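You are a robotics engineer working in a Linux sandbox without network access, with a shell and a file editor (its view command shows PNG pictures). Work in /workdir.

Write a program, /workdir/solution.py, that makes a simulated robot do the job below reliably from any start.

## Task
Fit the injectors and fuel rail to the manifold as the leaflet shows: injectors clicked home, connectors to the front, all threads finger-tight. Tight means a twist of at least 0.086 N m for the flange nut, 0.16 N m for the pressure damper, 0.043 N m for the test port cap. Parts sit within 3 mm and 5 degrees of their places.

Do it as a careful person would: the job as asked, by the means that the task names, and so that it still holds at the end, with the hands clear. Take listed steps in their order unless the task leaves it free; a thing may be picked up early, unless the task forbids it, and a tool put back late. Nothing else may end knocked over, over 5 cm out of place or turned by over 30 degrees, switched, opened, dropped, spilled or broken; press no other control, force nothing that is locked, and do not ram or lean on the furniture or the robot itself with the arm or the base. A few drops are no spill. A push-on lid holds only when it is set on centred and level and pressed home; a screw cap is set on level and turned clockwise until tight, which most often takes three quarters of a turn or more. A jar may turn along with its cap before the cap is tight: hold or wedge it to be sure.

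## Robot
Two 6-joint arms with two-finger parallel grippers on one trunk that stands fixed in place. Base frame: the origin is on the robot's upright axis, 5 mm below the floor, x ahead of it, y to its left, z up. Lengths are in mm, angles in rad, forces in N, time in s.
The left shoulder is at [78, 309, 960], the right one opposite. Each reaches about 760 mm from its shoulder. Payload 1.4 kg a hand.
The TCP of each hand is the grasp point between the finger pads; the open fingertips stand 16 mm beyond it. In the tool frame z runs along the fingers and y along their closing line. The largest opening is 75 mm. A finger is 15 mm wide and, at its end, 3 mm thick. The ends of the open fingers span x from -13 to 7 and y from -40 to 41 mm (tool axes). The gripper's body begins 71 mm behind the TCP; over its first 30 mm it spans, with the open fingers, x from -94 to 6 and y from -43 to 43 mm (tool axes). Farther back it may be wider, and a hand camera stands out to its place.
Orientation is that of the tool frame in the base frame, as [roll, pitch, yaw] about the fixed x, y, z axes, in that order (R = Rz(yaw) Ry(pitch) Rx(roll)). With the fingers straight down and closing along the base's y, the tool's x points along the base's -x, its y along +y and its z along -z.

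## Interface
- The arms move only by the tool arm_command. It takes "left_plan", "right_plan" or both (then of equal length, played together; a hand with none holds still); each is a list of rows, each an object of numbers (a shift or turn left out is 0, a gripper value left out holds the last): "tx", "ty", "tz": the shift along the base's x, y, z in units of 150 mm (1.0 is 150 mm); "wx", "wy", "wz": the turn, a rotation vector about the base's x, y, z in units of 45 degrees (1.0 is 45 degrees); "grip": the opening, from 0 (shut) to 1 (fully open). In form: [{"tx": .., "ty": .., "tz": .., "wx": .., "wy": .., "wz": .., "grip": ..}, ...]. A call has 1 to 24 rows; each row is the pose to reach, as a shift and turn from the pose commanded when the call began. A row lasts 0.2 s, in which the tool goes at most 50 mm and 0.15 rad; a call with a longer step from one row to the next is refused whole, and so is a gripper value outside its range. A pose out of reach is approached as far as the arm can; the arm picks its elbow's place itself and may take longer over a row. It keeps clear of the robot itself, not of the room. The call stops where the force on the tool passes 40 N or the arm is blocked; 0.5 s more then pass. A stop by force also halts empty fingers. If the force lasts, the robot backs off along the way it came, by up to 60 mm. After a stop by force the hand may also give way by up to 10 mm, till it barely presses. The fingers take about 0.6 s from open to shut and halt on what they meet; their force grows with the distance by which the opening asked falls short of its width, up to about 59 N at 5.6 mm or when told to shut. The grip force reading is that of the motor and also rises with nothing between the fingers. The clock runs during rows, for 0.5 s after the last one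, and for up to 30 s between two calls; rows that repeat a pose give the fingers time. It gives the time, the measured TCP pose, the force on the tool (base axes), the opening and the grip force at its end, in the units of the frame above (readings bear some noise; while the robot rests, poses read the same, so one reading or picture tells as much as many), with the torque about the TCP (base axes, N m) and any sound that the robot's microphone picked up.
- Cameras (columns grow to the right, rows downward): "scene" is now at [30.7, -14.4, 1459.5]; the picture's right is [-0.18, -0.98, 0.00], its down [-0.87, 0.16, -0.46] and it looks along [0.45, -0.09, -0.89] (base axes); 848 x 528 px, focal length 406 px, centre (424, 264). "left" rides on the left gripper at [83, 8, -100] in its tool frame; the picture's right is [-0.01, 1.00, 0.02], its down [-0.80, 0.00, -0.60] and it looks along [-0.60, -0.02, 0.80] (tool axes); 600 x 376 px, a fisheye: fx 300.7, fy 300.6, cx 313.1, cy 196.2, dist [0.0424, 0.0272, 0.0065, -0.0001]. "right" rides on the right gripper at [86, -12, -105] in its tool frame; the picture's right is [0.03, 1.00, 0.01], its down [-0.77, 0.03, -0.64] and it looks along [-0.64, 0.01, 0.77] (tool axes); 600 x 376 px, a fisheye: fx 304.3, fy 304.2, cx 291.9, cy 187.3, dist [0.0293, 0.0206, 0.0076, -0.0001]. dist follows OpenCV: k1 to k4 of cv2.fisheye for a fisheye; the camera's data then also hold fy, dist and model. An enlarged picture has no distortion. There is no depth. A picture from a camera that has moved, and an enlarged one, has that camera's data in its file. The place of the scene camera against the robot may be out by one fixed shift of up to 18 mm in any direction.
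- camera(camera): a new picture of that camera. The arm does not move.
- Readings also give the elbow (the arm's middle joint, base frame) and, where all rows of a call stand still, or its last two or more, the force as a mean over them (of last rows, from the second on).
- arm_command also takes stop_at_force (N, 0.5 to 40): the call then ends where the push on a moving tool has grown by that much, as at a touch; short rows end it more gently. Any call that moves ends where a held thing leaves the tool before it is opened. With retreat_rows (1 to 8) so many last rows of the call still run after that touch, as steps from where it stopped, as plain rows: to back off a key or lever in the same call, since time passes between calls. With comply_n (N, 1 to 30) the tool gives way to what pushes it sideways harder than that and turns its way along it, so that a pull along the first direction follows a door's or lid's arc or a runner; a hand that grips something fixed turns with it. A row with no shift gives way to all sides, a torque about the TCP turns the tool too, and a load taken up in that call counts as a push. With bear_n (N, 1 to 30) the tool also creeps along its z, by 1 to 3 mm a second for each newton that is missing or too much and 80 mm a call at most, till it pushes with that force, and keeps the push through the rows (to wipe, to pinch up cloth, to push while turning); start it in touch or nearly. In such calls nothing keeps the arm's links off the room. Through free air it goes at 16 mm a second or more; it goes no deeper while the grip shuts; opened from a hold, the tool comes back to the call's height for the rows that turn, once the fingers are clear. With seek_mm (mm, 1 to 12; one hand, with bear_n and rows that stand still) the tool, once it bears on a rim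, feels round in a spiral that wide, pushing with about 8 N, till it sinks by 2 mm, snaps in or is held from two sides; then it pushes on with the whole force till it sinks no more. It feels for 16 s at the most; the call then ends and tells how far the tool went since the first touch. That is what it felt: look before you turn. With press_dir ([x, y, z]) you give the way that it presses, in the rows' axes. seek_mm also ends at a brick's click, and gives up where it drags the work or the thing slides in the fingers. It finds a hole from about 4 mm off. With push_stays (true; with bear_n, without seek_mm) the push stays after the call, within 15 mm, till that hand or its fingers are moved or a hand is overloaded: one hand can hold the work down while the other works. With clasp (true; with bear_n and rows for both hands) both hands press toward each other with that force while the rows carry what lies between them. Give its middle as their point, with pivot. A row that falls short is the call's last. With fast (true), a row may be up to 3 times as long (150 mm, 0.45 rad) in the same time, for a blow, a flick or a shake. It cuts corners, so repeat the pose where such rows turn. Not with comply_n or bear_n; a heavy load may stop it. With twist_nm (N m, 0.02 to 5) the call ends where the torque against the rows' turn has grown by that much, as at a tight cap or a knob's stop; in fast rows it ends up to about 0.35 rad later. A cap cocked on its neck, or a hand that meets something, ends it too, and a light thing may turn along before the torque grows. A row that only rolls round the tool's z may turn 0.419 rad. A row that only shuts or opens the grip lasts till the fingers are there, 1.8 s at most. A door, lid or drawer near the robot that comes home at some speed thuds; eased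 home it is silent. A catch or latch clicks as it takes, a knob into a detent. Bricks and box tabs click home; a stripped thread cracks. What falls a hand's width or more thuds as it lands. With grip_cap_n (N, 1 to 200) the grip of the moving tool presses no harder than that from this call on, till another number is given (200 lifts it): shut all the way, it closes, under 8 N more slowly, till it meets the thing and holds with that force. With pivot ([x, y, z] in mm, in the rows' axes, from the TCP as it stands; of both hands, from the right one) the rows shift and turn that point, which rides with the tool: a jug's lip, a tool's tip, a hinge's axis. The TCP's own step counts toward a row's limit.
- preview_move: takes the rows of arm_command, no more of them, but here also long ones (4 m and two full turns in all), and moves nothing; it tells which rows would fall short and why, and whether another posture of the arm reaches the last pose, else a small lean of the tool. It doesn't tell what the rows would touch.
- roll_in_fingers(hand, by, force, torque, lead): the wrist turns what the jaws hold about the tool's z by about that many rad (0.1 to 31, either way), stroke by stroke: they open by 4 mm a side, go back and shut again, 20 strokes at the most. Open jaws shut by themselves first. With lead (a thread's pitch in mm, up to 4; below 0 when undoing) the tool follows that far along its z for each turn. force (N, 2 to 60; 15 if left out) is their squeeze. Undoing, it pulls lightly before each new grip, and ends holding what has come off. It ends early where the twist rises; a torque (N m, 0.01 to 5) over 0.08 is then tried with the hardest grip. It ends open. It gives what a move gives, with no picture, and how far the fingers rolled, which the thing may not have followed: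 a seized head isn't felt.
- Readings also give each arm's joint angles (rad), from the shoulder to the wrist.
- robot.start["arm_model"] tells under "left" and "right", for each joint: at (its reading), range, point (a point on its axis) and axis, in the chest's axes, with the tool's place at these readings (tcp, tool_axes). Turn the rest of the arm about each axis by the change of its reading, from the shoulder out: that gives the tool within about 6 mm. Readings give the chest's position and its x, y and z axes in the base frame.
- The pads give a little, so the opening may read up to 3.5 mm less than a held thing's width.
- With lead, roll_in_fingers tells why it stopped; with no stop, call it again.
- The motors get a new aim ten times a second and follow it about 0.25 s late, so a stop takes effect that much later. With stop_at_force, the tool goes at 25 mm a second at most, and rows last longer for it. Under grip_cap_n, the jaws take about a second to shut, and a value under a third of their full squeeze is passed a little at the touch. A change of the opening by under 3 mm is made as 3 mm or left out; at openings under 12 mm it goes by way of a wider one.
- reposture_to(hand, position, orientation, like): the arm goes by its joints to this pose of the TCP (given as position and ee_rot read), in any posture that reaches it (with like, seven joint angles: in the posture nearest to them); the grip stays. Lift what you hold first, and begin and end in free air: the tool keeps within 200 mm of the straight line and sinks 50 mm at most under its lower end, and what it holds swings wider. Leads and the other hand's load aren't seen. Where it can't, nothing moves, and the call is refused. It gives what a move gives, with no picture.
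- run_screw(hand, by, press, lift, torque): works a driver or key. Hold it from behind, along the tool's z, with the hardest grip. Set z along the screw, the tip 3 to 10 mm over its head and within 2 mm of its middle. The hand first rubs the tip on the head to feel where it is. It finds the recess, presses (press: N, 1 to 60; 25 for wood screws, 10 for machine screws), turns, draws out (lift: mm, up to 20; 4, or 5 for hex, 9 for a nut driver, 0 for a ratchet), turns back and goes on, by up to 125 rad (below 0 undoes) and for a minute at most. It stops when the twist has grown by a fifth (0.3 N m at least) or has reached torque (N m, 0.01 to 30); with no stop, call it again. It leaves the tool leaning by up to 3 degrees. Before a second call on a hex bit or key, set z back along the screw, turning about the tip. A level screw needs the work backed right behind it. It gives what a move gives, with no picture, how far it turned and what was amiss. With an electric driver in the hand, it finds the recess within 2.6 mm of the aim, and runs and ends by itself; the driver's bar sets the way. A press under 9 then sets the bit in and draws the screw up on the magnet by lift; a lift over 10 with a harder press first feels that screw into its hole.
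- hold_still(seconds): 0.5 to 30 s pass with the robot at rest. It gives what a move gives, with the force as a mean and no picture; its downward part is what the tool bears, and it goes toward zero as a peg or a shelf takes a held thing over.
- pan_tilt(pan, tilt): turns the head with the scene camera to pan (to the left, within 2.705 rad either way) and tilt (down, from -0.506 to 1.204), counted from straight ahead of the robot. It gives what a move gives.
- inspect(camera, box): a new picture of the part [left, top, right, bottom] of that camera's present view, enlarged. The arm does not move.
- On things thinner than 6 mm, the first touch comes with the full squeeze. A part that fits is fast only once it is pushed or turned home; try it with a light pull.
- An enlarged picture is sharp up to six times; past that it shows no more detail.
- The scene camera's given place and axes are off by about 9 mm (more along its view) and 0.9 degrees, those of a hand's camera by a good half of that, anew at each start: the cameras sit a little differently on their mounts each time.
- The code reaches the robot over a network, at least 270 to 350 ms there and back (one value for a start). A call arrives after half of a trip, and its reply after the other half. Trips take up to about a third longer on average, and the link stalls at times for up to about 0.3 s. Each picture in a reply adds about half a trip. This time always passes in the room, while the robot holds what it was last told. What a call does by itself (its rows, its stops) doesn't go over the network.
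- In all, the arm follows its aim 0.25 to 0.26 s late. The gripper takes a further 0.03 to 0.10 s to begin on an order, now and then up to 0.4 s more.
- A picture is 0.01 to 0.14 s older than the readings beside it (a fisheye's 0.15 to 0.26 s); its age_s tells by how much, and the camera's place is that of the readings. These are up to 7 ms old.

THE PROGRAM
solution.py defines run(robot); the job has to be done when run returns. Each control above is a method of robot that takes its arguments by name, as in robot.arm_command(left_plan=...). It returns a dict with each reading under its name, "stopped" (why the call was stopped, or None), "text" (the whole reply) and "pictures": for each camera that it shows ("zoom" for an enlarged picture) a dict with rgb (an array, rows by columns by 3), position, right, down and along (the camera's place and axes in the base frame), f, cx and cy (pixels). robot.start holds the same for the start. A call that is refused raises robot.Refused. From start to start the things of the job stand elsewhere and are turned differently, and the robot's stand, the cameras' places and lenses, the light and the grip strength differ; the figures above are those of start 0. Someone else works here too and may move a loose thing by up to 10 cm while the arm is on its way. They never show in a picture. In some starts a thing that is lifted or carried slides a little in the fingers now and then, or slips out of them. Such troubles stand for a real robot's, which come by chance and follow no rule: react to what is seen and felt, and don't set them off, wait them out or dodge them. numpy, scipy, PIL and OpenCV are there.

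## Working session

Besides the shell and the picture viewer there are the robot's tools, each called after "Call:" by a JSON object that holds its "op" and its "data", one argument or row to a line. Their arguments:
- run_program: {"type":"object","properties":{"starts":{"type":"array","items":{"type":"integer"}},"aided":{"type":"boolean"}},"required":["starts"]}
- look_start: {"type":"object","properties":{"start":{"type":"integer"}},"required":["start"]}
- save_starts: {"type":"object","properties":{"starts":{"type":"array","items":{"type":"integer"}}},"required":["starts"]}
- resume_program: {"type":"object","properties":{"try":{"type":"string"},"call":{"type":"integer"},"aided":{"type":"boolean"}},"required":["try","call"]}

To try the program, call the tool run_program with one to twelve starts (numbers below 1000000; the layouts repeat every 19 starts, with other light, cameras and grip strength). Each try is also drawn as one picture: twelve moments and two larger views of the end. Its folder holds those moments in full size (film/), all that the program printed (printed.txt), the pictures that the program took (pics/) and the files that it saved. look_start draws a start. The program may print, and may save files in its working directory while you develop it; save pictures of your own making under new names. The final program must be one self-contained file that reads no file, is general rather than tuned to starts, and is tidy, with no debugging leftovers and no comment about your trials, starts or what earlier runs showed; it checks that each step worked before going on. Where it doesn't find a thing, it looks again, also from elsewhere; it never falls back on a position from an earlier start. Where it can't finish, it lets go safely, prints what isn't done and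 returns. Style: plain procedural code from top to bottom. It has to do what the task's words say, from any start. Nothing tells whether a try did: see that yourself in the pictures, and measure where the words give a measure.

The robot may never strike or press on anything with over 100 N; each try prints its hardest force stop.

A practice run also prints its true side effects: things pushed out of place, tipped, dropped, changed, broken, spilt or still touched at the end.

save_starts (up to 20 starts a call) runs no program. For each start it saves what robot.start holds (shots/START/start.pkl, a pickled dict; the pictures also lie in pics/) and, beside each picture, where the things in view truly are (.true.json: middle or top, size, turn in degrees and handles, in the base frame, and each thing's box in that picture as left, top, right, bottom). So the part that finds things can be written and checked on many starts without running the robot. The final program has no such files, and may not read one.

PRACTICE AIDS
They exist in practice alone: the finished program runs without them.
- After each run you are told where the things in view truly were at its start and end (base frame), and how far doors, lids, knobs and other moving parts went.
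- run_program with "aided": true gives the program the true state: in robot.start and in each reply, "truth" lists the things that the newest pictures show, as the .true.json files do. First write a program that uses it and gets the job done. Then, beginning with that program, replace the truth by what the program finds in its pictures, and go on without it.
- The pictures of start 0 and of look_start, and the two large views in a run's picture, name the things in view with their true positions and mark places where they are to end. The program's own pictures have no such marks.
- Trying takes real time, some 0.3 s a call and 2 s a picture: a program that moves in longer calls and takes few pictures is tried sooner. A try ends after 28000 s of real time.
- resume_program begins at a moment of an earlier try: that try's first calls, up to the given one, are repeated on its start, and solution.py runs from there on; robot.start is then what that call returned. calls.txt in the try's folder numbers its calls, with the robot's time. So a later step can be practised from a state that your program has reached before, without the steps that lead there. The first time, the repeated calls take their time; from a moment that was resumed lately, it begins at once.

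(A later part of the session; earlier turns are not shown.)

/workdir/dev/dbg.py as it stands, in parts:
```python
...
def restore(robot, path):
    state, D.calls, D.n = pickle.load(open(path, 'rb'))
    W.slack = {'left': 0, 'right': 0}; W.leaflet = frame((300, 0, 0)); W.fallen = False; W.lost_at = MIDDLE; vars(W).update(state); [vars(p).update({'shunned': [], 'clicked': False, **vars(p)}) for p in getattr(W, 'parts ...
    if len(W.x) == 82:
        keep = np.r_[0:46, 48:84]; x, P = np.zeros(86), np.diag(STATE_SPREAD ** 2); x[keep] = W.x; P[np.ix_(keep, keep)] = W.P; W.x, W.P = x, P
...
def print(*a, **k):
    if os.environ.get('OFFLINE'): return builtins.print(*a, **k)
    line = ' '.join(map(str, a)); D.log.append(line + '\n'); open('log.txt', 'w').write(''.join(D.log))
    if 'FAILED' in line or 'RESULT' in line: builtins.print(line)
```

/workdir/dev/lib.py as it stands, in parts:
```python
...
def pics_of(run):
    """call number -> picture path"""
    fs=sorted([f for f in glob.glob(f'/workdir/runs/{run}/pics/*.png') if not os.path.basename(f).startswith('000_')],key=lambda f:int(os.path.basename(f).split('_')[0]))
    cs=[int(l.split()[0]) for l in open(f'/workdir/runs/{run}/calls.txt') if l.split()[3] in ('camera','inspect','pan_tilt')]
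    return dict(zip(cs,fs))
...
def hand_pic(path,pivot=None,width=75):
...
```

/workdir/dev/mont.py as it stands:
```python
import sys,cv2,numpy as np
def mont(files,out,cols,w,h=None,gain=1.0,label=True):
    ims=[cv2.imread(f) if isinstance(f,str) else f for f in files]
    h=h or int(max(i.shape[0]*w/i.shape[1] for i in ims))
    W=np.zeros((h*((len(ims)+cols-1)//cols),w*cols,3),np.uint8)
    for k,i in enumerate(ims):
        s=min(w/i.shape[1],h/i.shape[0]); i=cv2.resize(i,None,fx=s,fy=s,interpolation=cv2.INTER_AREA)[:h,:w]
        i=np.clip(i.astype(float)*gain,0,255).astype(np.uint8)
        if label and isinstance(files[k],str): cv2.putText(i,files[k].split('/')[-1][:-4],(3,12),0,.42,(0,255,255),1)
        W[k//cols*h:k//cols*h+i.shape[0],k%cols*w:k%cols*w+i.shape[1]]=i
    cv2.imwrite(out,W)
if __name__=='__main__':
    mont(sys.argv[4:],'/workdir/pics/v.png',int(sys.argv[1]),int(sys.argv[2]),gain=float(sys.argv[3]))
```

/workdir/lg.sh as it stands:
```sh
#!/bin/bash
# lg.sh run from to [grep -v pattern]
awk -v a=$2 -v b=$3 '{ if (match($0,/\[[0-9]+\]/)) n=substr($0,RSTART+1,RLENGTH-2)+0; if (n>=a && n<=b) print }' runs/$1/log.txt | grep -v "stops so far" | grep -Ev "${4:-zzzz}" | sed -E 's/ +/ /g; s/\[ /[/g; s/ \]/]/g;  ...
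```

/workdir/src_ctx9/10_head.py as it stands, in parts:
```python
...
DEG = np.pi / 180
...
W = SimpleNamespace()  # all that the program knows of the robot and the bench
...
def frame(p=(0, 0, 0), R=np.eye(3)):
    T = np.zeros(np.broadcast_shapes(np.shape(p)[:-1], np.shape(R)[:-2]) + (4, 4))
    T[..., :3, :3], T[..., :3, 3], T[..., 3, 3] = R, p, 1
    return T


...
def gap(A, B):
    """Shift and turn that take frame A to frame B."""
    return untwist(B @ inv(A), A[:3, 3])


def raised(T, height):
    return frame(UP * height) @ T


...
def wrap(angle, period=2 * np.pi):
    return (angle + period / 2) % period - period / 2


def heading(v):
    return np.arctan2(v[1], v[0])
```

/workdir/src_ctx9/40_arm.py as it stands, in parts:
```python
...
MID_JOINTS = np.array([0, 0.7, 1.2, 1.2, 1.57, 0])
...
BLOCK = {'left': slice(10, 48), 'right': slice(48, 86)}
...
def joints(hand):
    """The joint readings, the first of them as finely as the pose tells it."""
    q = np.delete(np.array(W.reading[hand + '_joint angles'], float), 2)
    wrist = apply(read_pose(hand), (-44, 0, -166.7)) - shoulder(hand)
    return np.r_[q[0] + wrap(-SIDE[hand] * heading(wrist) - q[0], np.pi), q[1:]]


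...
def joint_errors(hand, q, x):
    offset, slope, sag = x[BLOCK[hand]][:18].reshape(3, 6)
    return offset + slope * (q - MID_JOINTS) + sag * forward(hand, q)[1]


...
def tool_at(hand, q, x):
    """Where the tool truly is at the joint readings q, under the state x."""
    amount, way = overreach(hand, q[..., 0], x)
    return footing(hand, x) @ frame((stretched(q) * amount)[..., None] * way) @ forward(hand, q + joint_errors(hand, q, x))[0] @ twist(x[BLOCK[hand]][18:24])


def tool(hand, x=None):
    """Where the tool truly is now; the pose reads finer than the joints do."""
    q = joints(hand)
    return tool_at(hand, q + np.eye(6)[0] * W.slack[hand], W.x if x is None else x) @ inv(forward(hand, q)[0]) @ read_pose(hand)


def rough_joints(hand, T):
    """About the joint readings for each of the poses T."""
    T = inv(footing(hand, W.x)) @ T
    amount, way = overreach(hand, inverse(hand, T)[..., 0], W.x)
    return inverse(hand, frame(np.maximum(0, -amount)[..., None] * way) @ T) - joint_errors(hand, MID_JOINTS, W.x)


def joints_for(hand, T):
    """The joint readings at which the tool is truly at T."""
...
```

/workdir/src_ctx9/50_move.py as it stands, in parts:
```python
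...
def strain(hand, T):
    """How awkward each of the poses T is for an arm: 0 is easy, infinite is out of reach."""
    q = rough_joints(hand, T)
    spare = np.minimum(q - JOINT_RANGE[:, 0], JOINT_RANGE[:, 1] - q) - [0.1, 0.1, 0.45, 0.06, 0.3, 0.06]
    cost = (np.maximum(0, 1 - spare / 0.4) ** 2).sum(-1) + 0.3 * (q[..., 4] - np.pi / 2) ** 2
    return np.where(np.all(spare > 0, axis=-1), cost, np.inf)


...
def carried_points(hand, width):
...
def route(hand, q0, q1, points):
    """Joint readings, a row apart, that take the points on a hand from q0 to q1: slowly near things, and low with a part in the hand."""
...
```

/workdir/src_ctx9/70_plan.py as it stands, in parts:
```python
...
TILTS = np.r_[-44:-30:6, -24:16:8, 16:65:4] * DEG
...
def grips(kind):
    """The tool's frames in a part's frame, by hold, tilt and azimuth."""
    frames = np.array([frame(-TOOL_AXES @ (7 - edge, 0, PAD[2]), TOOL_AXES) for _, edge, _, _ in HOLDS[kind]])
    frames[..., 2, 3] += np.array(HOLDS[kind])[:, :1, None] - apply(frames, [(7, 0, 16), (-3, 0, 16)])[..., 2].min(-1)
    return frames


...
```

View /workdir/pics/v.png

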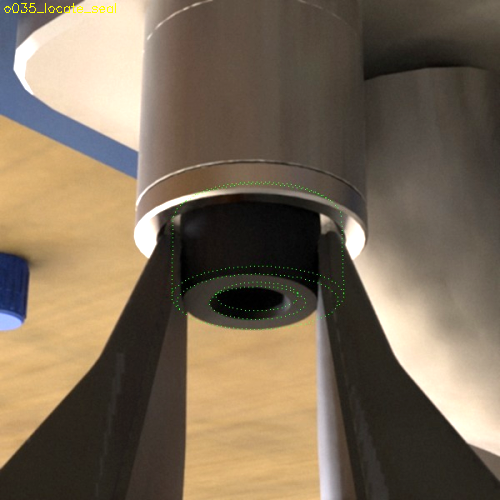

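```bash
cd /workdir && echo D121; ./lg.sh 052_start121 632 646 "Trouble:"; echo D133; ./lg.sh 052_start133 891 922 "Trouble:"; echo E113; ./lg.sh 052_start113 236 246 "Trouble:";  ./lg.sh 052_start113 374 379 "Trouble:"; echo F126; ./lg.sh 052_start126 1066 1110 "Trouble:|held|hover"; echo F124; ./lg.sh 052_start124 1150 1170 "Trouble:|held|hover"
```

```text
D121
[636] bear 4 {} pad [268.9 150.4 1.2] F [-5.0 1.3 6.2] w 27.3 g 0.1
[636] FEEL -3.2 dF 5.3 at [262.1 152.8]
 [640] locate nut o104 q=0.5 n=373 [3.5 -3.3 2.0 0.1 0.3 1.1] [271.7 146.6 0.4]
[645] TROUBLE the hand was stopped short of the nut ['fit_part:1917', 'bring:1876', 'take_hold:1654']
[645] PLAN nut [271.7 146.6 0.4] -> [-50. -280. 0.] left cost 7.4 width 27 tilts 52 52 az -18 -60 RELAY real 1221
D133
[891] TROUBLE the nut does not go into its place ['fit_part:1917', 'bring:1880', 'set_down:1772']
[891] TROUBLE there is nowhere to put the nut ['put_aside:1818']
[893] bear 3 {} pad [-93.5 -167.1 14.2] F [-2.4 4.3 7.6] w 12.1 g 36.2 part [-93.7 -166.9 4.3] axis [-1.3 1.3]
[895] TROUBLE the nut had to be laid down ['free_hands:1995', 'lay_down:1864', 'lose:1561']
 [903] identify nut o153 score=0.4 q=0.5 share=1.0 [-93.5 -172.3 1.3] axis [0. 0. 1.]
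[903] PLAN nut [-93.5 -172.3 1.3] -> [38. 88. 134.6] left cost 3.9 width 27 tilts 48 48 az -79 30 final real 1704
 [909] locate nut o154 q=0.6 n=391 [1.4 2.0 -1.1 -0.0 -0.0 0.2] [-92.1 -170.2 0.2]
[912] bear 4 {} pad [-90.6 -170.3 3.8] F [-1.3 2.9 6.7] w 25.8 g 0.0
[912] FEEL -0.7 dF 4.3 at [-92.0 -163.0]
 [916] locate nut o155 q=0.4 n=375 [-1.1 -5.6 0.2 -0.0 -0.2 1.7] [-93.2 -175.9 0.4]
[921] TROUBLE the hand was stopped short of the nut ['fit_part:1917', 'bring:1876', 'take_hold:1654']
[921] PLAN nut [-93.2 -175.9 0.4] -> [-150. -120. 0.] right cost 3.8 width 27 tilts 0 0 az -57 60 RELAY real 1726
E113
 [237] locate damper o45 q=0.6 n=632 [0.1 2.6 -0.1 -0.1 0.1 0.9] [152.0 -30.7 -3.0]
[244] shut pad [153.1 -31.6 27.0] F [0.8 -0.0 -0.7] w 35.9 g 58.7
[246] stopped: stopped in row 1 (right hand): the held thing left the tool
[246] TROUBLE the damper is not between the fingers ['fetch_early:1935', 'bring:1880', 'set_down:1759', 'lift:1672', 'check_grip:1588', 'lose:1561']
[378] shut pad [89.7 242.6 65.7] F [2.4 -1.2 1.3] w 12.2 g 59.0
[379] stopped: stopped in row 2 (left hand): the held thing left the tool
[379] TROUBLE the injector is not between the fingers ['fit_part:1917', 'bring:1880', 'set_down:1759', 'lift:1672', 'check_grip:1588', 'lose:1561']
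F126
[1080] bear 4 {} pad [-0.5 -132.8 162.9] F [2.2 -1.7 3.9] w 36.7 g 55.1 part [-0.7 -132.5 141.2] axis [0.1 -1.2]
[1081] first stroke pad [3.8 -139.2 162.8] F [-4.5 -2.0 2.4] w 36.7 g 54.6 part [3.9 -139.1 141.1] axis [-0.5 0.6]
[1082] bear -3 {} pad [3.1 -137.6 164.2] F [0.4 -1.3 -3.2] w 36.7 g 55.2 part [2.9 -137.5 142.5] axis [0.1 0.3]
[1083] bear 1 {} pad [3.2 -137.9 163.4] F [-0.3 1.9 1.7] w 36.7 g 54.7 part [3.0 -137.8 141.8] axis [0.1 0.4]
 [1086] learn q=0.5 n=2 |x|=0.3 [-0.0 0.2 -0.0 0.0 0. 0.0] sd [0.8 0.7 0.8] REJECTED
 [1086] learn q=0.9 n=2 |x|=0.2 [-0.0 0.6 0. 0.0 0.0 0.0] sd [3.1 1.3 3.1] REJECTED
 [1087] locate damper o158 q=0.5 n=541 [1.3 0.3 -1.2 -0.0 -0.0 7.4] [1.3 -135.6 141.2]
[1087] CHECK damper [1.3 -135.6 141.2] tilt [-0.0 0.0] yaw 18.0 TRUE [0.4 -136.9] foot 142 yaw -165
 [1090] locate damper o159 q=0.2 n=593 [-0.0 0.1 0.3 -0.0 0.2 -1.2] [-0.0 -135.9 141.6]
[1090] TROUBLE the damper is not to be seen on its thread ['tighten:1958']
 [1093] locate damper o160 q=0.3 n=592 [0.1 0.2 -0.1 -0.0 0.3 -2.3] [0.1 -135.8 141.1]
[1093] TROUBLE the damper is not to be seen on its thread ['tighten:1958']
 [1096] locate damper o161 q=0.3 n=591 [0.1 0.1 -0.2 -0.1 0.3 -2.0] [0.1 -135.8 141.0]
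[1096] TROUBLE the damper is not to be seen on its thread ['tighten:1958']
 [1099] locate damper o162 q=0.3 n=590 [0.2 0.1 -0.3 -0.1 0.3 -2.2] [0.2 -135.8 140.9]
[1099] TROUBLE the damper is not to be seen on its thread ['tighten:1958']
 [1102] locate damper o163 q=0.3 n=589 [0.2 0.1 -0.2 -0.0 0.4 -2.1] [0.2 -135.8 141.]
[1102] TROUBLE the damper is not to be seen on its thread ['tighten:1958']
 [1105] locate damper o164 q=0.4 n=594 [0.4 0.2 -0.5 -0.1 0.3 -3.0] [0.4 -135.7 140.7]
[1105] CHECK damper [0.4 -135.7 140.7] tilt [0.3 0.1] yaw 15.0 TRUE [0.4 -136.9] foot 142 yaw -165
[1108] stroke 0 from 0 turned 118 pad [0.9 -137.3 163.8] F [-2.0 -2.1 -2.1] w 37.4 g 54.9
F124
[1154] stroke 1 from -0 turned 119 pad [-0.3 -136.3 162.0] F [-2.9 -0.8 -3.2] w 37.1 g 58.4
[1159] stroke 2 from -0 turned 120 pad [-0.5 -135.5 161.7] F [-4.6 -2.5 -3.] w 36.8 g 58.7
 [1163] locate damper o173 q=0.3 n=634 [0.0 0.1 0.0 -0.2 -0.0 -3.7] [0.0 -135.8 140.1]
[1163] TROUBLE the damper is not to be seen on its thread ['tighten:1958']
 [1166] locate damper o174 q=0.3 n=642 [0.0 0.2 0.3 0.1 -0.0 1.0] [0.0 -135.7 140.4]
[1166] CHECK damper [0.0 -135.7 140.4] tilt [-0.0 -0.1] yaw 51.7 TRUE [-0.2 -136.1] foot 140 yaw -69
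```

```bash
cd /workdir && echo G126; ./lg.sh 052_start126 232 262 "Trouble:|held|hover"; echo H143; ./lg.sh 052_start143 135 172 "Trouble:|held" | cut -c1-140 | tail -22; echo I; for s in 121:827 123:109 125:889 126:584 126:753; do ./lg.sh 052_start${s%:*} $((${s#*:}-6)) $((${s#*:}+25)) "Trouble:|held|hover|bear|FEEL|shut|learn" | cut -c1-110 | head -7; echo; done; grep -n JOINT_RANGE src/40_arm.py
```

```text
G126
 [234] identify cap o38 score=0.6 q=0.6 share=1.0 [71.6 311.6 0.4] axis [0. -0. 1.]
[236] PLAN damper [129.9 -122.9 -0.6] -> [59.9 -240.0 0.0] right cost 13.5 width 45 tilts 42 42 az 7 -53 SHIFT real 461
 [241] locate damper o39 q=0.6 n=657 [-0.6 0.7 -2.4 -0.1 0.4 0.7] [129.2 -122.2 -3.1]
[248] shut pad [133.4 -120.2 26.6] F [-4.9 -0.5 0.] w 38.6 g 21.8
[249] TROUBLE no free way for the arm ['fetch_early:1935', 'bring:1880', 'set_down:1762', 'travel:861', 'swing_to:2228', 'swing_to:845', 'route:839']
[254] bear 3 {} pad [68.6 -241.7 26.1] F [-0.5 0.0 4.] w 38.6 g 21.3 part [65.9 -238.9 -3.7] axis [-1.7 -0.4]
[255] bear 1 {} pad [68.7 -241.7 26.1] F [-0.0 0.2 3.1] w 38.6 g 21.3 part [66.0 -238.9 -3.7] axis [-1.7 -0.4]
 [261] identify damper o40 score=0.6 q=0.6 share=1.0 [67.7 -236.7 -1.9] axis [0. 0. 1.]
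H143
[139] hover err [0.5 0.4 -1.6 -0.1 0.0 -0.]
[140] bear 5 {} pad [-0.2 43.9 60.5] F [-0.0 -0.6 4.8] w 16.2 g 39.6 part [0.3 43.5 49.9] axis [-0.3 0.1]
[141] text: the left tool went since the first touch: [0.0, 0.2, -2.1]
[141] bear 6 {'seek_mm': 3} pad [0.2 44.8 57.3] F [-4.2 2.8 6.3] w 16.2 g 39.9 part [0.5 44.5 46.8] axis [0.9 -0.0]
 [145] locate seal o25 q=0.7 n=412 [0.2 0.2 1.7 0.8 0.4 -0.] [0.2 44.2 49.1]
[145] CHECK seal [0.2 44.2 49.1] tilt [0.4 -0.8] yaw 50.2 TRUE [0.3 44.2] foot 49 yaw 13
[145] CHECKPOINT 02 real 274
[147] PLAN seal [14.4 -209.4 -0.0] -> [0. -44. 47.4] right cost 0.4 width 33 tilts 0 0 az -90 -240 final real 279
 [151] locate seal o26 q=0.6 n=543 [1.0 0.2 -0.3 -0.1 0.1 0.] [15.4 -209.2 -0.3]
[155] bear 4 {} pad [15.5 -208.6 2.5] F [0.3 -0.2 6.5] w 33.2 g 0.2
[155] FEEL -0.1 dF 6.4 at [15.5 -211.2]
 [158] locate seal o27 q=0.5 n=519 [-0.5 2. 0.0 0.0 0.1 -0.] [14.8 -207.2 -0.2]
[161] shut pad [16.0 -206.7 10.0] F [-3.0 0.6 -0.1] w 16.2 g 39.5
[164] text: right hand out of reach, approached as far as the arm can: row 9 (row 9: joint 4 at its end (1 is at the shoulder); short by 4.0
[166] hover err [-21.2 39.4 -88.8 -3.1 8.2 -0.3]
[171] TROUBLE the seal could not be lined up ['fit_part:1917', 'bring:1880', 'set_down:1768', 'line_up:1715']
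I
[822] CHECKPOINT 13 real 1493
[824] PLAN cap [50.8 -336.9 0.] -> [-150. -120. 0.] right cost 2.0 width 26 tilts 0 0 az -100 -20 RELAY real 1
 [827] locate cap o125 q=0.0 n=247 [0.7 -2.5 0.0 0.0 0.0 0.] [51.6 -339.4 0.0]
[827] TROUBLE the cap is no longer where it was ['fit_part:1917', 'bring:1874', 'look_again:1578', 'lose:1561'
 [829] identify cap o126 score=0.6 q=0.6 share=1.0 [-2.2 -342.1 0.0] axis [-0. -0. 1.]
[829] PLAN cap [-2.2 -342.1 0.0] -> [-150. -120. 0.] right cost 2.0 width 26 tilts 0 0 az -100 -20 RELAY real 
 [832] locate cap o127 q=0.5 n=245 [-0.1 -1.7 -0.1 0.0 0.1 0.] [-2.3 -343.8 -0.0]

 [103] locate seal o25 q=0.6 n=469 [-0.1 -0.0 1.4 0.1 1.1 -0.] [-0.1 131.9 48.8]
[103] CHECK seal [-0.1 131.9 48.8] tilt [1.1 -0.1] yaw 19.9 TRUE [-0.3 131.6] foot 49 yaw 46
[103] CHECKPOINT 01 real 237
[105] PLAN seal [-60.6 -359.3 0.0] -> [0. 44. 47.4] right cost 0.3 width 33 tilts 0 0 az 70 -230 final real 24
 [109] locate seal o26 q=0.0 n=536 [-2.1 2.9 0.1 -0. -0.0 -0.] [-62.7 -356.4 0.1]
[109] TROUBLE the seal is no longer where it was ['fit_part:1917', 'bring:1874', 'look_again:1578', 'lose:1561
 [111] identify seal o27 score=0.6 q=0.6 share=1.0 [35.7 -333.4 0.0] axis [0. -0. 1.]

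[884] CHECKPOINT 13 real 1905
[886] PLAN cap [-86.7 -274.4 0.0] -> [0. 130. 137.9] left cost 0.1 width 26 tilts 8 8 az -60 -270 final real 1
 [889] locate cap o129 q=0.0 n=248 [-4.4 -12.0 0.1 0.0 0. 0.] [-91.2 -286.5 0.1]
[889] TROUBLE the cap is no longer where it was ['fit_part:1917', 'bring:1874', 'look_again:1578', 'lose:1561'
 [891] identify cap o130 score=0.6 q=0.6 share=1.0 [-93.1 -312.4 0.0] axis [0. -0. 1.]
[891] PLAN cap [-93.1 -312.4 0.0] -> [0. 130. 137.9] left cost 0.1 width 26 tilts 8 8 az -70 -270 final real 1
 [895] locate cap o131 q=0.6 n=257 [1.0 0.4 0.4 -0.0 0.2 0.] [-92.1 -312.0 0.4]

[580] PLAN nut [3.0 417.0 0.0] -> [38. 88. 134.6] left cost 1.1 width 27 tilts 28 28 az 15 40 final real 1208
 [584] locate nut o98 q=0.0 n=428 [-1.3 2.2 -0.0 -0.0 -0. 4.1] [1.7 419.2 -0.0]
[584] TROUBLE the nut is no longer where it was ['fit_part:1917', 'bring:1874', 'look_again:1578', 'lose:1561'
 [586] identify nut o99 score=0.5 q=0.5 share=1.0 [8.8 484.2 0.1] axis [0. 0. 1.]
[586] PLAN nut [8.8 484.2 0.1] -> [38. 88. 134.6] left cost 1.1 width 27 tilts 28 28 az 20 40 final real 1229
 [589] locate nut o100 q=0.5 n=401 [-1.0 2.6 0.2 0.0 -0.2 -0.9] [7.7 486.9 0.3]
 [595] locate nut o101 q=0.6 n=425 [1.4 -1.1 0.1 0.1 -0.1 0.0] [9.2 485.7 0.4]

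[747] first stroke pad [39.7 -90.4 151.4] F [-7.3 -3.5 1.5] w 12.1 g 31.3 part [38.9 -90.5 140.7] axis [-0.0 0
 [753] locate nut o117 q=0.1 n=368 [-0.2 -0.0 0.1 -0.0 -0.4 7.1] [37.7 -88.0 142.6]
[753] TROUBLE the nut did not stay where it was put ['fit_part:1921', 'let_go:1788', 'look_over:1803', 'lose:1
 [757] locate nut o118 q=0.3 n=463 [2.0 1.6 1.0 -1.0 -0.0 -1.5] [40.0 -86.3 135.6]
 [758] locate nut o119 q=0.3 n=465 [0.3 0.5 1.7 1.5 0.1 -3.2] [38.3 -87.4 140.3]
 [759] locate nut o120 q=0.5 n=437 [-0.2 0.2 -0.8 1.7 -1.0 -29.7] [37.7 -87.7 141.7]
[759] PLAN nut [37.7 -87.7 141.7] -> [38. -88. 134.6] right cost 3.3 width 27 tilts 53 52 az -30 90 final real

3:JOINT_RANGE = np.array([[-2.583, 3.019], [-1.536, 2.059], [0.035, 3.054], [-1.536, 1.536], [0.035, 3.107], [-2.059, 2.059]])
```

```bash
cd /workdir && grep -E "^\[(16[2-9]|17[0-9]|26[0-9])\]" runs/052_start143/log.txt | sed -E 's/ +/ /g' | cut -c1-330 | head -22; grep -c "out of reach" runs/052*/log.txt | tr '\n' ' '
```

```text
[164] text: right hand out of reach, approached as far as the arm can: row 9 (row 9: joint 4 at its end (1 is at the shoulder); short by 4.0 mm and 0.035 rad)
[166] hover err [-21.29 39.47 -88.82 -3.13 8.27 -0.33]
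[171] TROUBLE the seal could not be lined up ['fit_part:1917', 'bring:1880', 'set_down:1768', 'line_up:1715']
[176] hover err [ 6.99 4.12 -14.11 1.38 -0.66 -0.01]
[260] CHECK seal [ 2.66 -130.98 51.06] tilt [-15.42 -2.24] yaw 19.2 TRUE [ 1.1 -131.25] foot 47 yaw -23
[260] TROUBLE the seal does not sit right ['fit_part:1923']
[260] PLAN seal [ 2.66 -130.98 51.06] -> [ 0. -132. 47.4] right cost 0.48 width 33 tilts 9 8 az -11 -90 final real 465
[267] shut pad [ -0.04 -131.02 59.97] F [-0.47 -1.07 0.8 ] tq [ 0. 0.1 -0.03] w 16.2 g 38.5
[269] glide force [ 8.2 0.6 12.2] short [ 4.23 1.67 3.2 -0.45 3.62 0.49] q [0.26 1.3 0.45 1.41 1.54 0.33]
runs/052_start111/log.txt:0 runs/052_start113/log.txt:0 runs/052_start114/log.txt:0 runs/052_start120/log.txt:0 runs/052_start121/log.txt:0 runs/052_start122/log.txt:1 runs/052_start123/log.txt:2 runs/052_start124/log.txt:0 runs/052_start125/log.txt:1 runs/052_start126/log.txt:6 runs/052_start133/log.txt:6 runs/052_start143/log.txt:5 
```

```bash
cd /workdir && cat > /tmp/t.py <<'E'
exec(open('/workdir/dev/lib.py').read())
restore(SimpleNamespace(start=None),'/workdir/runs/052_start143/ck_02.pkl')
print(W.x[:4].round(2), W.x[BLOCK['right']][36:38].round(1), (joint_errors('right',MID_JOINTS,W.x)/DEG).round(1))
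for y,tilt,az in ((-44,0,-240),(-132,8,-90)):
    G=grips('seal')[0,np.argmin(abs(TILTS-tilt*DEG)),az//10%36]
    for h in (0,18,25):
        T=raised(frame((0,y,47.4))@G,h)
        q=joints_for('right',T); print(h,strain('right',T).round(2),rough_joints('right',T).round(2),q.round(2),gap(tool_at('right',q,W.x),T).round(2))
E
python /tmp/t.py; sed -n 160,176p runs/052_start143/calls.txt | tr '\n' ';'; sed -n 1,49p src/40_arm.py
```

```text
[493.59 -32.47 739.26   0.07] [-4.6  4.7] [-0.5  0.3  0.1  2.3 -0.8  1.8]
0 0.01 [ 0.58  1.01  0.99  1.09  1.59 -1.63] [ 0.58  0.99  1.03  1.06  1.59 -1.63] [ 0.  0. -0. -0.  0. -0.]
18 0.03 [ 0.58  1.    0.95  1.14  1.59 -1.63] [ 0.58  0.97  0.99  1.12  1.59 -1.63] [ 0.  0. -0. -0.  0.  0.]
25 0.06 [ 0.58  0.99  0.93  1.17  1.59 -1.63] [ 0.58  0.97  0.98  1.14  1.59 -1.63] [ 0.  0. -0. -0.  0.  0.]
0 0.11 [0.26 0.89 1.2  1.02 1.72 1.72] [0.26 0.86 1.25 1.   1.72 1.73] [ 0.  0. -0. -0.  0. -0.]
18 0.11 [0.26 0.86 1.17 1.08 1.72 1.72] [0.26 0.84 1.22 1.05 1.72 1.73] [ 0.  0. -0. -0.  0. -0.]
25 0.11 [0.26 0.86 1.16 1.1  1.72 1.72] [0.26 0.83 1.2  1.08 1.72 1.73] [ 0.  0. -0. -0.  0. -0.]
160 288.6 s arm_command;161 290.4 s arm_command;162 291.6 s arm_command;163 297.5 s arm_command;164 300.1 s arm_command;165 300.4 s camera;166 301.0 s inspect;167 303.7 s arm_command;168 304.9 s arm_command;169 306.0 s arm_command;170 307.0 s arm_command;171 308.2 s arm_command;172 310.3 s arm_command;173 311.4 s arm_command;174 315.1 s arm_command;175 315.4 s camera;176 316.0 s inspect;# ---------------------------------------------------------------- the arms and their calibration

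JOINT_RANGE = np.array([[-2.583, 3.019], [-1.536, 2.059], [0.035, 3.054], [-1.536, 1.536], [0.035, 3.107], [-2.059, 2.059]])
MID_JOINTS = np.array([0, 0.7, 1.2, 1.2, 1.57, 0])
FOREARM = np.hypot(60, 245)
STIFFNESS = np.array([150e3, 350e3, 250e3, 15e3, 13e3, 10e3])  # N mm to the radian
PLAY = 0.14 * DEG  # how far the arm trails the motor of its first joint, either way

# The state that the pictures teach: the bench's pose in the base frame, the scene camera's mount, and for each arm its joints'
# offsets, slopes and sag, a drift of the tool that is forgotten as the arm moves on, its camera's and its own mount, and how far
# it overreaches when it is stretched out.
BLOCK = {'left': slice(10, 48), 'right': slice(48, 86)}
DRIFT = np.r_[0.6, 0.6, 0.6, 0.13 * DEG, 0.13 * DEG, 0.13 * DEG]
ARM_MEAN = np.r_[np.zeros(12), np.array([0, 0.2, 1.5, 3, 3, 2]) * DEG / 1000, np.zeros(20)]
ARM_SPREAD = np.r_[np.array([0.6, 0.7, 0.7, 2.5, 2, 2]) * DEG, np.ones(6) * 0.2 * DEG, np.array([0, 0.7, 1, 2, 2, 2]) * DEG / 1000,
                   DRIFT, 5, 5, 9, np.ones(3) * 0.4 * DEG, 9, 4, 4, np.ones(3) * 0.35 * DEG, 4, 6]
STATE_SPREAD = np.r_[40, 40, 25, 5 * DEG, 7, 7, 12, np.ones(3) * 0.7 * DEG, ARM_SPREAD, ARM_SPREAD]


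def shoulder(hand):
    return np.array([60, 300 * SIDE[hand], 960.0])


def forward(hand, q):
    """The tool's frame in the base frame, and the lever of the hand's weight about each joint."""
    s, q = SIDE[hand], np.transpose(q)
    links = [(rz(-s * q[0]), (0, 0, -s), (20, 0, 0)), (ry(q[1]), (0, 1, 0), (0, 0, 264)), (ry(q[2]), (0, 1, 0), (-60, 0, 245)),
             (ry(q[3]), (0, 1, 0), (0, 0, 73.6)), (rx(s * (np.pi / 2 - q[4])), (-s, 0, 0), (0, 0, 0)), (rz(-s * q[5]), (0, 0, -s), (44, 0, 166.7))]
    p, R, points, axes = shoulder(hand), np.eye(3), [], []
    for turn, axis, link in links:
        points.append(p)
        axes.append(R @ axis)
        R = R @ turn
        p = p + R @ link
    weight = p + R @ [-30, 0, -80]
    return frame(p, R), np.stack([-np.cross(axis, weight - point)[..., 2] for axis, point in zip(axes, points)], -1)


def inverse(hand, T):
    """The joint angles for tool frames in the base frame; toward those that are too far off, the arm is stretched out."""
    s = SIDE[hand]
    x, y, z = np.moveaxis(apply(T, (-44, 0, -166.7)) - shoulder(hand), -1, 0)
    swing = np.arctan2(y, x)
    ahead, left = (np.cos(a)[..., None] * T[..., 0, :3] + np.sin(a)[..., None] * T[..., 1, :3] for a in (swing, swing + np.pi / 2))
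    pitch = np.arctan2(ahead[..., 2], T[..., 2, 2]) % (2 * np.pi)
    out, up = np.hypot(x, y) - 20 - 73.6 * np.sin(pitch), z - 73.6 * np.cos(pitch)
    bend = np.clip((out ** 2 + up ** 2 - 264 ** 2 - FOREARM ** 2) / (2 * 264 * FOREARM), -1, 0.99)
    lift = np.arctan2(out, up) - np.arctan2(FOREARM * np.sqrt(1 - bend ** 2), 264 + FOREARM * bend)
    elbow = np.arccos(bend) + np.arctan2(60, 245)
```

```bash
cd /workdir && cat > /tmp/t.py <<'E'
exec(open('/workdir/dev/lib.py').read())
restore(SimpleNamespace(start=None),'/workdir/runs/052_start143/ck_02.pkl')
ps=pics_of('052_start143')
for c in (165,175):
    h,p=hand_pic(ps[c]); print(c,joints(h).round(2),tool(h)[:3,3].round())
part=[p for p in W.parts if p.kind=='seal' and abs(p.T[1,3]+209)<5][0]
G=grips('seal')[0,np.argmin(abs(TILTS)),:]
k=np.argmin([abs(wrap(heading(-(part.T@g)[:3,0])+90*DEG)) for g in G]); g=G[k]
q0=joints_for('right',raised(part.T@g,25)); q1=joints_for('right',raised(frame((0,-44,47.4))@G[-24],18))
part.in_hand=inv(g); part.T=None; W.held['right']=part
print(q0.round(2),q1.round(2))
path=route('right',q0,q1,carried_points('right',16))
for q in path[::2]: print(q.round(2),tool_at('right',q,W.x)[:3,3].round())
E
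python /tmp/t.py; sed -n 49,64p dev/dbg.py
```

```text
165 [ 0.44  1.12  0.38  1.43  1.59 -0.69] [ 22. -84. 166.]
175 [ 0.6   0.47  2.09  0.55  1.61 -1.43] [-158. -121.   44.]
[0.04 0.93 1.25 0.91 1.58 1.5 ] [ 0.58  0.97  0.99  1.12  1.59 -1.63]
[0.05 0.94 1.22 0.93 1.58 1.43] [  15. -208.   47.]
[0.07 0.97 1.15 0.96 1.58 1.29] [  15. -201.   49.]
[0.09 0.99 1.07 1.02 1.58 1.15] [  16. -193.   59.]
[0.11 1.02 1.   1.06 1.58 1.01] [  16. -185.   61.]
[0.13 1.05 0.93 1.1  1.58 0.87] [  17. -178.   63.]
[0.16 1.08 0.81 1.2  1.59 0.73] [  16. -170.   83.]
[0.18 1.11 0.68 1.3  1.59 0.6 ] [  14. -163.   98.]
[0.21 1.16 0.58 1.35 1.59 0.47] [  12. -156.  100.]
[0.24 1.21 0.48 1.4  1.59 0.33] [  10. -149.  101.]
[0.26 1.25 0.39 1.45 1.59 0.2 ] [   9. -142.  103.]
[0.29 1.21 0.38 1.5  1.59 0.07] [   2. -136.  125.]
[ 0.32  1.17  0.38  1.51  1.59 -0.06] [   0. -129.  141.]
[ 0.35  1.17  0.38  1.51  1.59 -0.2 ] [  -0. -122.  142.]
[ 0.37  1.17  0.38  1.51  1.59 -0.33] [  -0. -115.  144.]
[ 0.4   1.13  0.38  1.51  1.59 -0.46] [   3. -107.  161.]
[ 0.42  1.12  0.38  1.51  1.59 -0.59] [  4. -99. 164.]
[ 0.45  1.12  0.38  1.51  1.59 -0.73] [  5. -91. 163.]
[ 0.47  1.18  0.38  1.51  1.59 -0.86] [  4. -84. 139.]
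[ 0.5   1.18  0.38  1.51  1.59 -0.99] [  6. -75. 138.]
[ 0.52  1.12  0.49  1.47  1.59 -1.13] [  1. -69. 140.]
[ 0.54  1.04  0.77  1.27  1.59 -1.27] [  3. -60. 109.]
[ 0.55  1.01  0.86  1.22  1.59 -1.41] [  2. -53. 104.]
[ 0.57  0.98  0.95  1.16  1.59 -1.56] [ -0. -45.  94.]
class Counting:
    def __init__(self, robot): self.robot, self.start, self.Refused = robot, robot.start, getattr(robot, 'Refused', KeyError)
    def __getattr__(self, name):
        def call(**k):
            D.calls += 1
            if time.time() - D.t0 > DEADLINE and name == 'arm_command': raise TimeoutError()
            r = getattr(self.robot, name)(**k)
            if 'truth' in r:
                D.truth = r['truth']
                for t in D.truth: D.seen[t['name'], tuple(np.round(t['centre']))] = t
            if r.get('stopped'): say('stopped:', r['stopped'])
            extra = [l for l in r['text'].split('\n') if 'out of reach' in l or not l.startswith(('time', 'left', 'right', 'chest', 'head', 'truth', 'pictures', 'stopped', 'stops so far'))]
            extra = [l for l in extra if l.strip()]
            if extra and name not in ('camera', 'inspect'): say('  text:', ' | '.join(extra)[:400])
            return r
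        return call
```

```bash
cd /workdir && for s in 123 125 126 133; do grep -h -A1 "out of reach" runs/052_start$s/log.txt | sed -E 's/ +/ /g; s/hand out of reach, approached as far as the arm can//; s/\(1 is at the shoulder\)//' | grep -v '^--' | cut -c1-130; echo; done; grep -l "out of reach" runs/04[5-9]*/log.txt runs/050*/log.txt 2>/dev/null | wc -l; ls runs | cut -c1-3 | uniq -c | tail -12 | tr '\n' ' '
```

```text
[466] text: left : row 24 (row 24: joint 4 at its end ; short by 9.0 mm and 0.052 rad)
[467] text: left : row 1 (row 1: joint 4 at its end ; short by 16.0 mm and 0.087 rad)
 [532] learn q=0.35 n=424 |x|=0.7 [-0.45 -0.2 -0.22 0. 0.03 -0.11] sd [0.94 1. 0.8 ] REJECTED

[583] text: right : row 1 (row 1: the arm can't take that pose from this posture; short by 0.0 mm and 0.087 rad)
Trouble: the rail is not where it was left

[775] text: right : row 4 (row 4: joint 4 at its end ; short by 15.0 mm and 0.07 rad)
[775] first stroke pad [ 35.67 -94.6 147.45] F [9.13 7.93 6.4 ] tq [-0.08 0.18 0.12] w 13.3 g 36.5 part [ 37.26 -92.06 137.64] axi
[776] text: right : row 2 (row 2: joint 4 at its end ; short by 0.0 mm and 0.0 rad)
[776] bear -3 {} pad [ 35.59 -94.74 148.3 ] F [10.97 8.76 4.8 ] tq [-0.1 0.09 0.15] w 13.3 g 37.0 part [ 37.24 -92.16 138.51] axis
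[779] text: right : row 1 (row 1: joint 4 at its end ; short by 10.0 mm and 0.052 rad)
[780] text: right : row 2 (row 2: joint 4 at its end ; short by 11.0 mm and 0.07 rad)
[780] glide force [12.9 9.7 3.7] short [11.81 10.23 24.37 -9.3 11.84 0.3 ] q [0.72 1.11 0.61 1.28 2.52 1.69]
[781] text: right : row 1 (row 1: joint 4 at its end ; short by 5.0 mm and 0.035 rad)
[781] glide force [13.9 12.4 4.5] short [ 12.16 10.19 24.55 -10. 12.4 0.24] q [0.72 1.08 0.67 1.23 2.51 1.7 ]
[786] text: right : row 1 (row 1: joint 4 at its end ; short by 9.0 mm and 0.0 rad)
 [788] locate nut o124 q=0.53 n=256 [ 0.1 0.37 2.09 0.01 -0.02 26.82] [ 38.1 -87.63 141.15]

[770] text: right : row 7 (row 7: the arm can't take that pose from this posture; short by 6.0 mm and 0.035 rad)
[771] text: right : row 1 (row 1: the arm can't take that pose from this posture; short by 10.0 mm and 0.07 rad)
 [773] held rail o134 q=0.65/0.66 n=268 [ 0.09 -0.1 -0.1 -0.01 -0.51 0.06] w 21.8 
[774] text: right : row 1 (row 1: the arm can't take that pose from this posture; short by 12.0 mm and 0.087 rad)
[775] text: right : row 1 (row 1: the arm can't take that pose from this posture; short by 13.0 mm and 0.087 rad)
[776] text: right : row 1 (row 1: the arm can't take that pose from this posture; short by 14.0 mm and 0.087 rad)
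[777] text: right : row 1 (row 1: the arm can't take that pose from this posture; short by 13.0 mm and 0.087 rad)
Trouble: the rail could not be lined up

6
      1 041      12 042      12 043       1 044       1 045       1 046       2 047       2 048       2 049      12 050      12 051      12 052 
```

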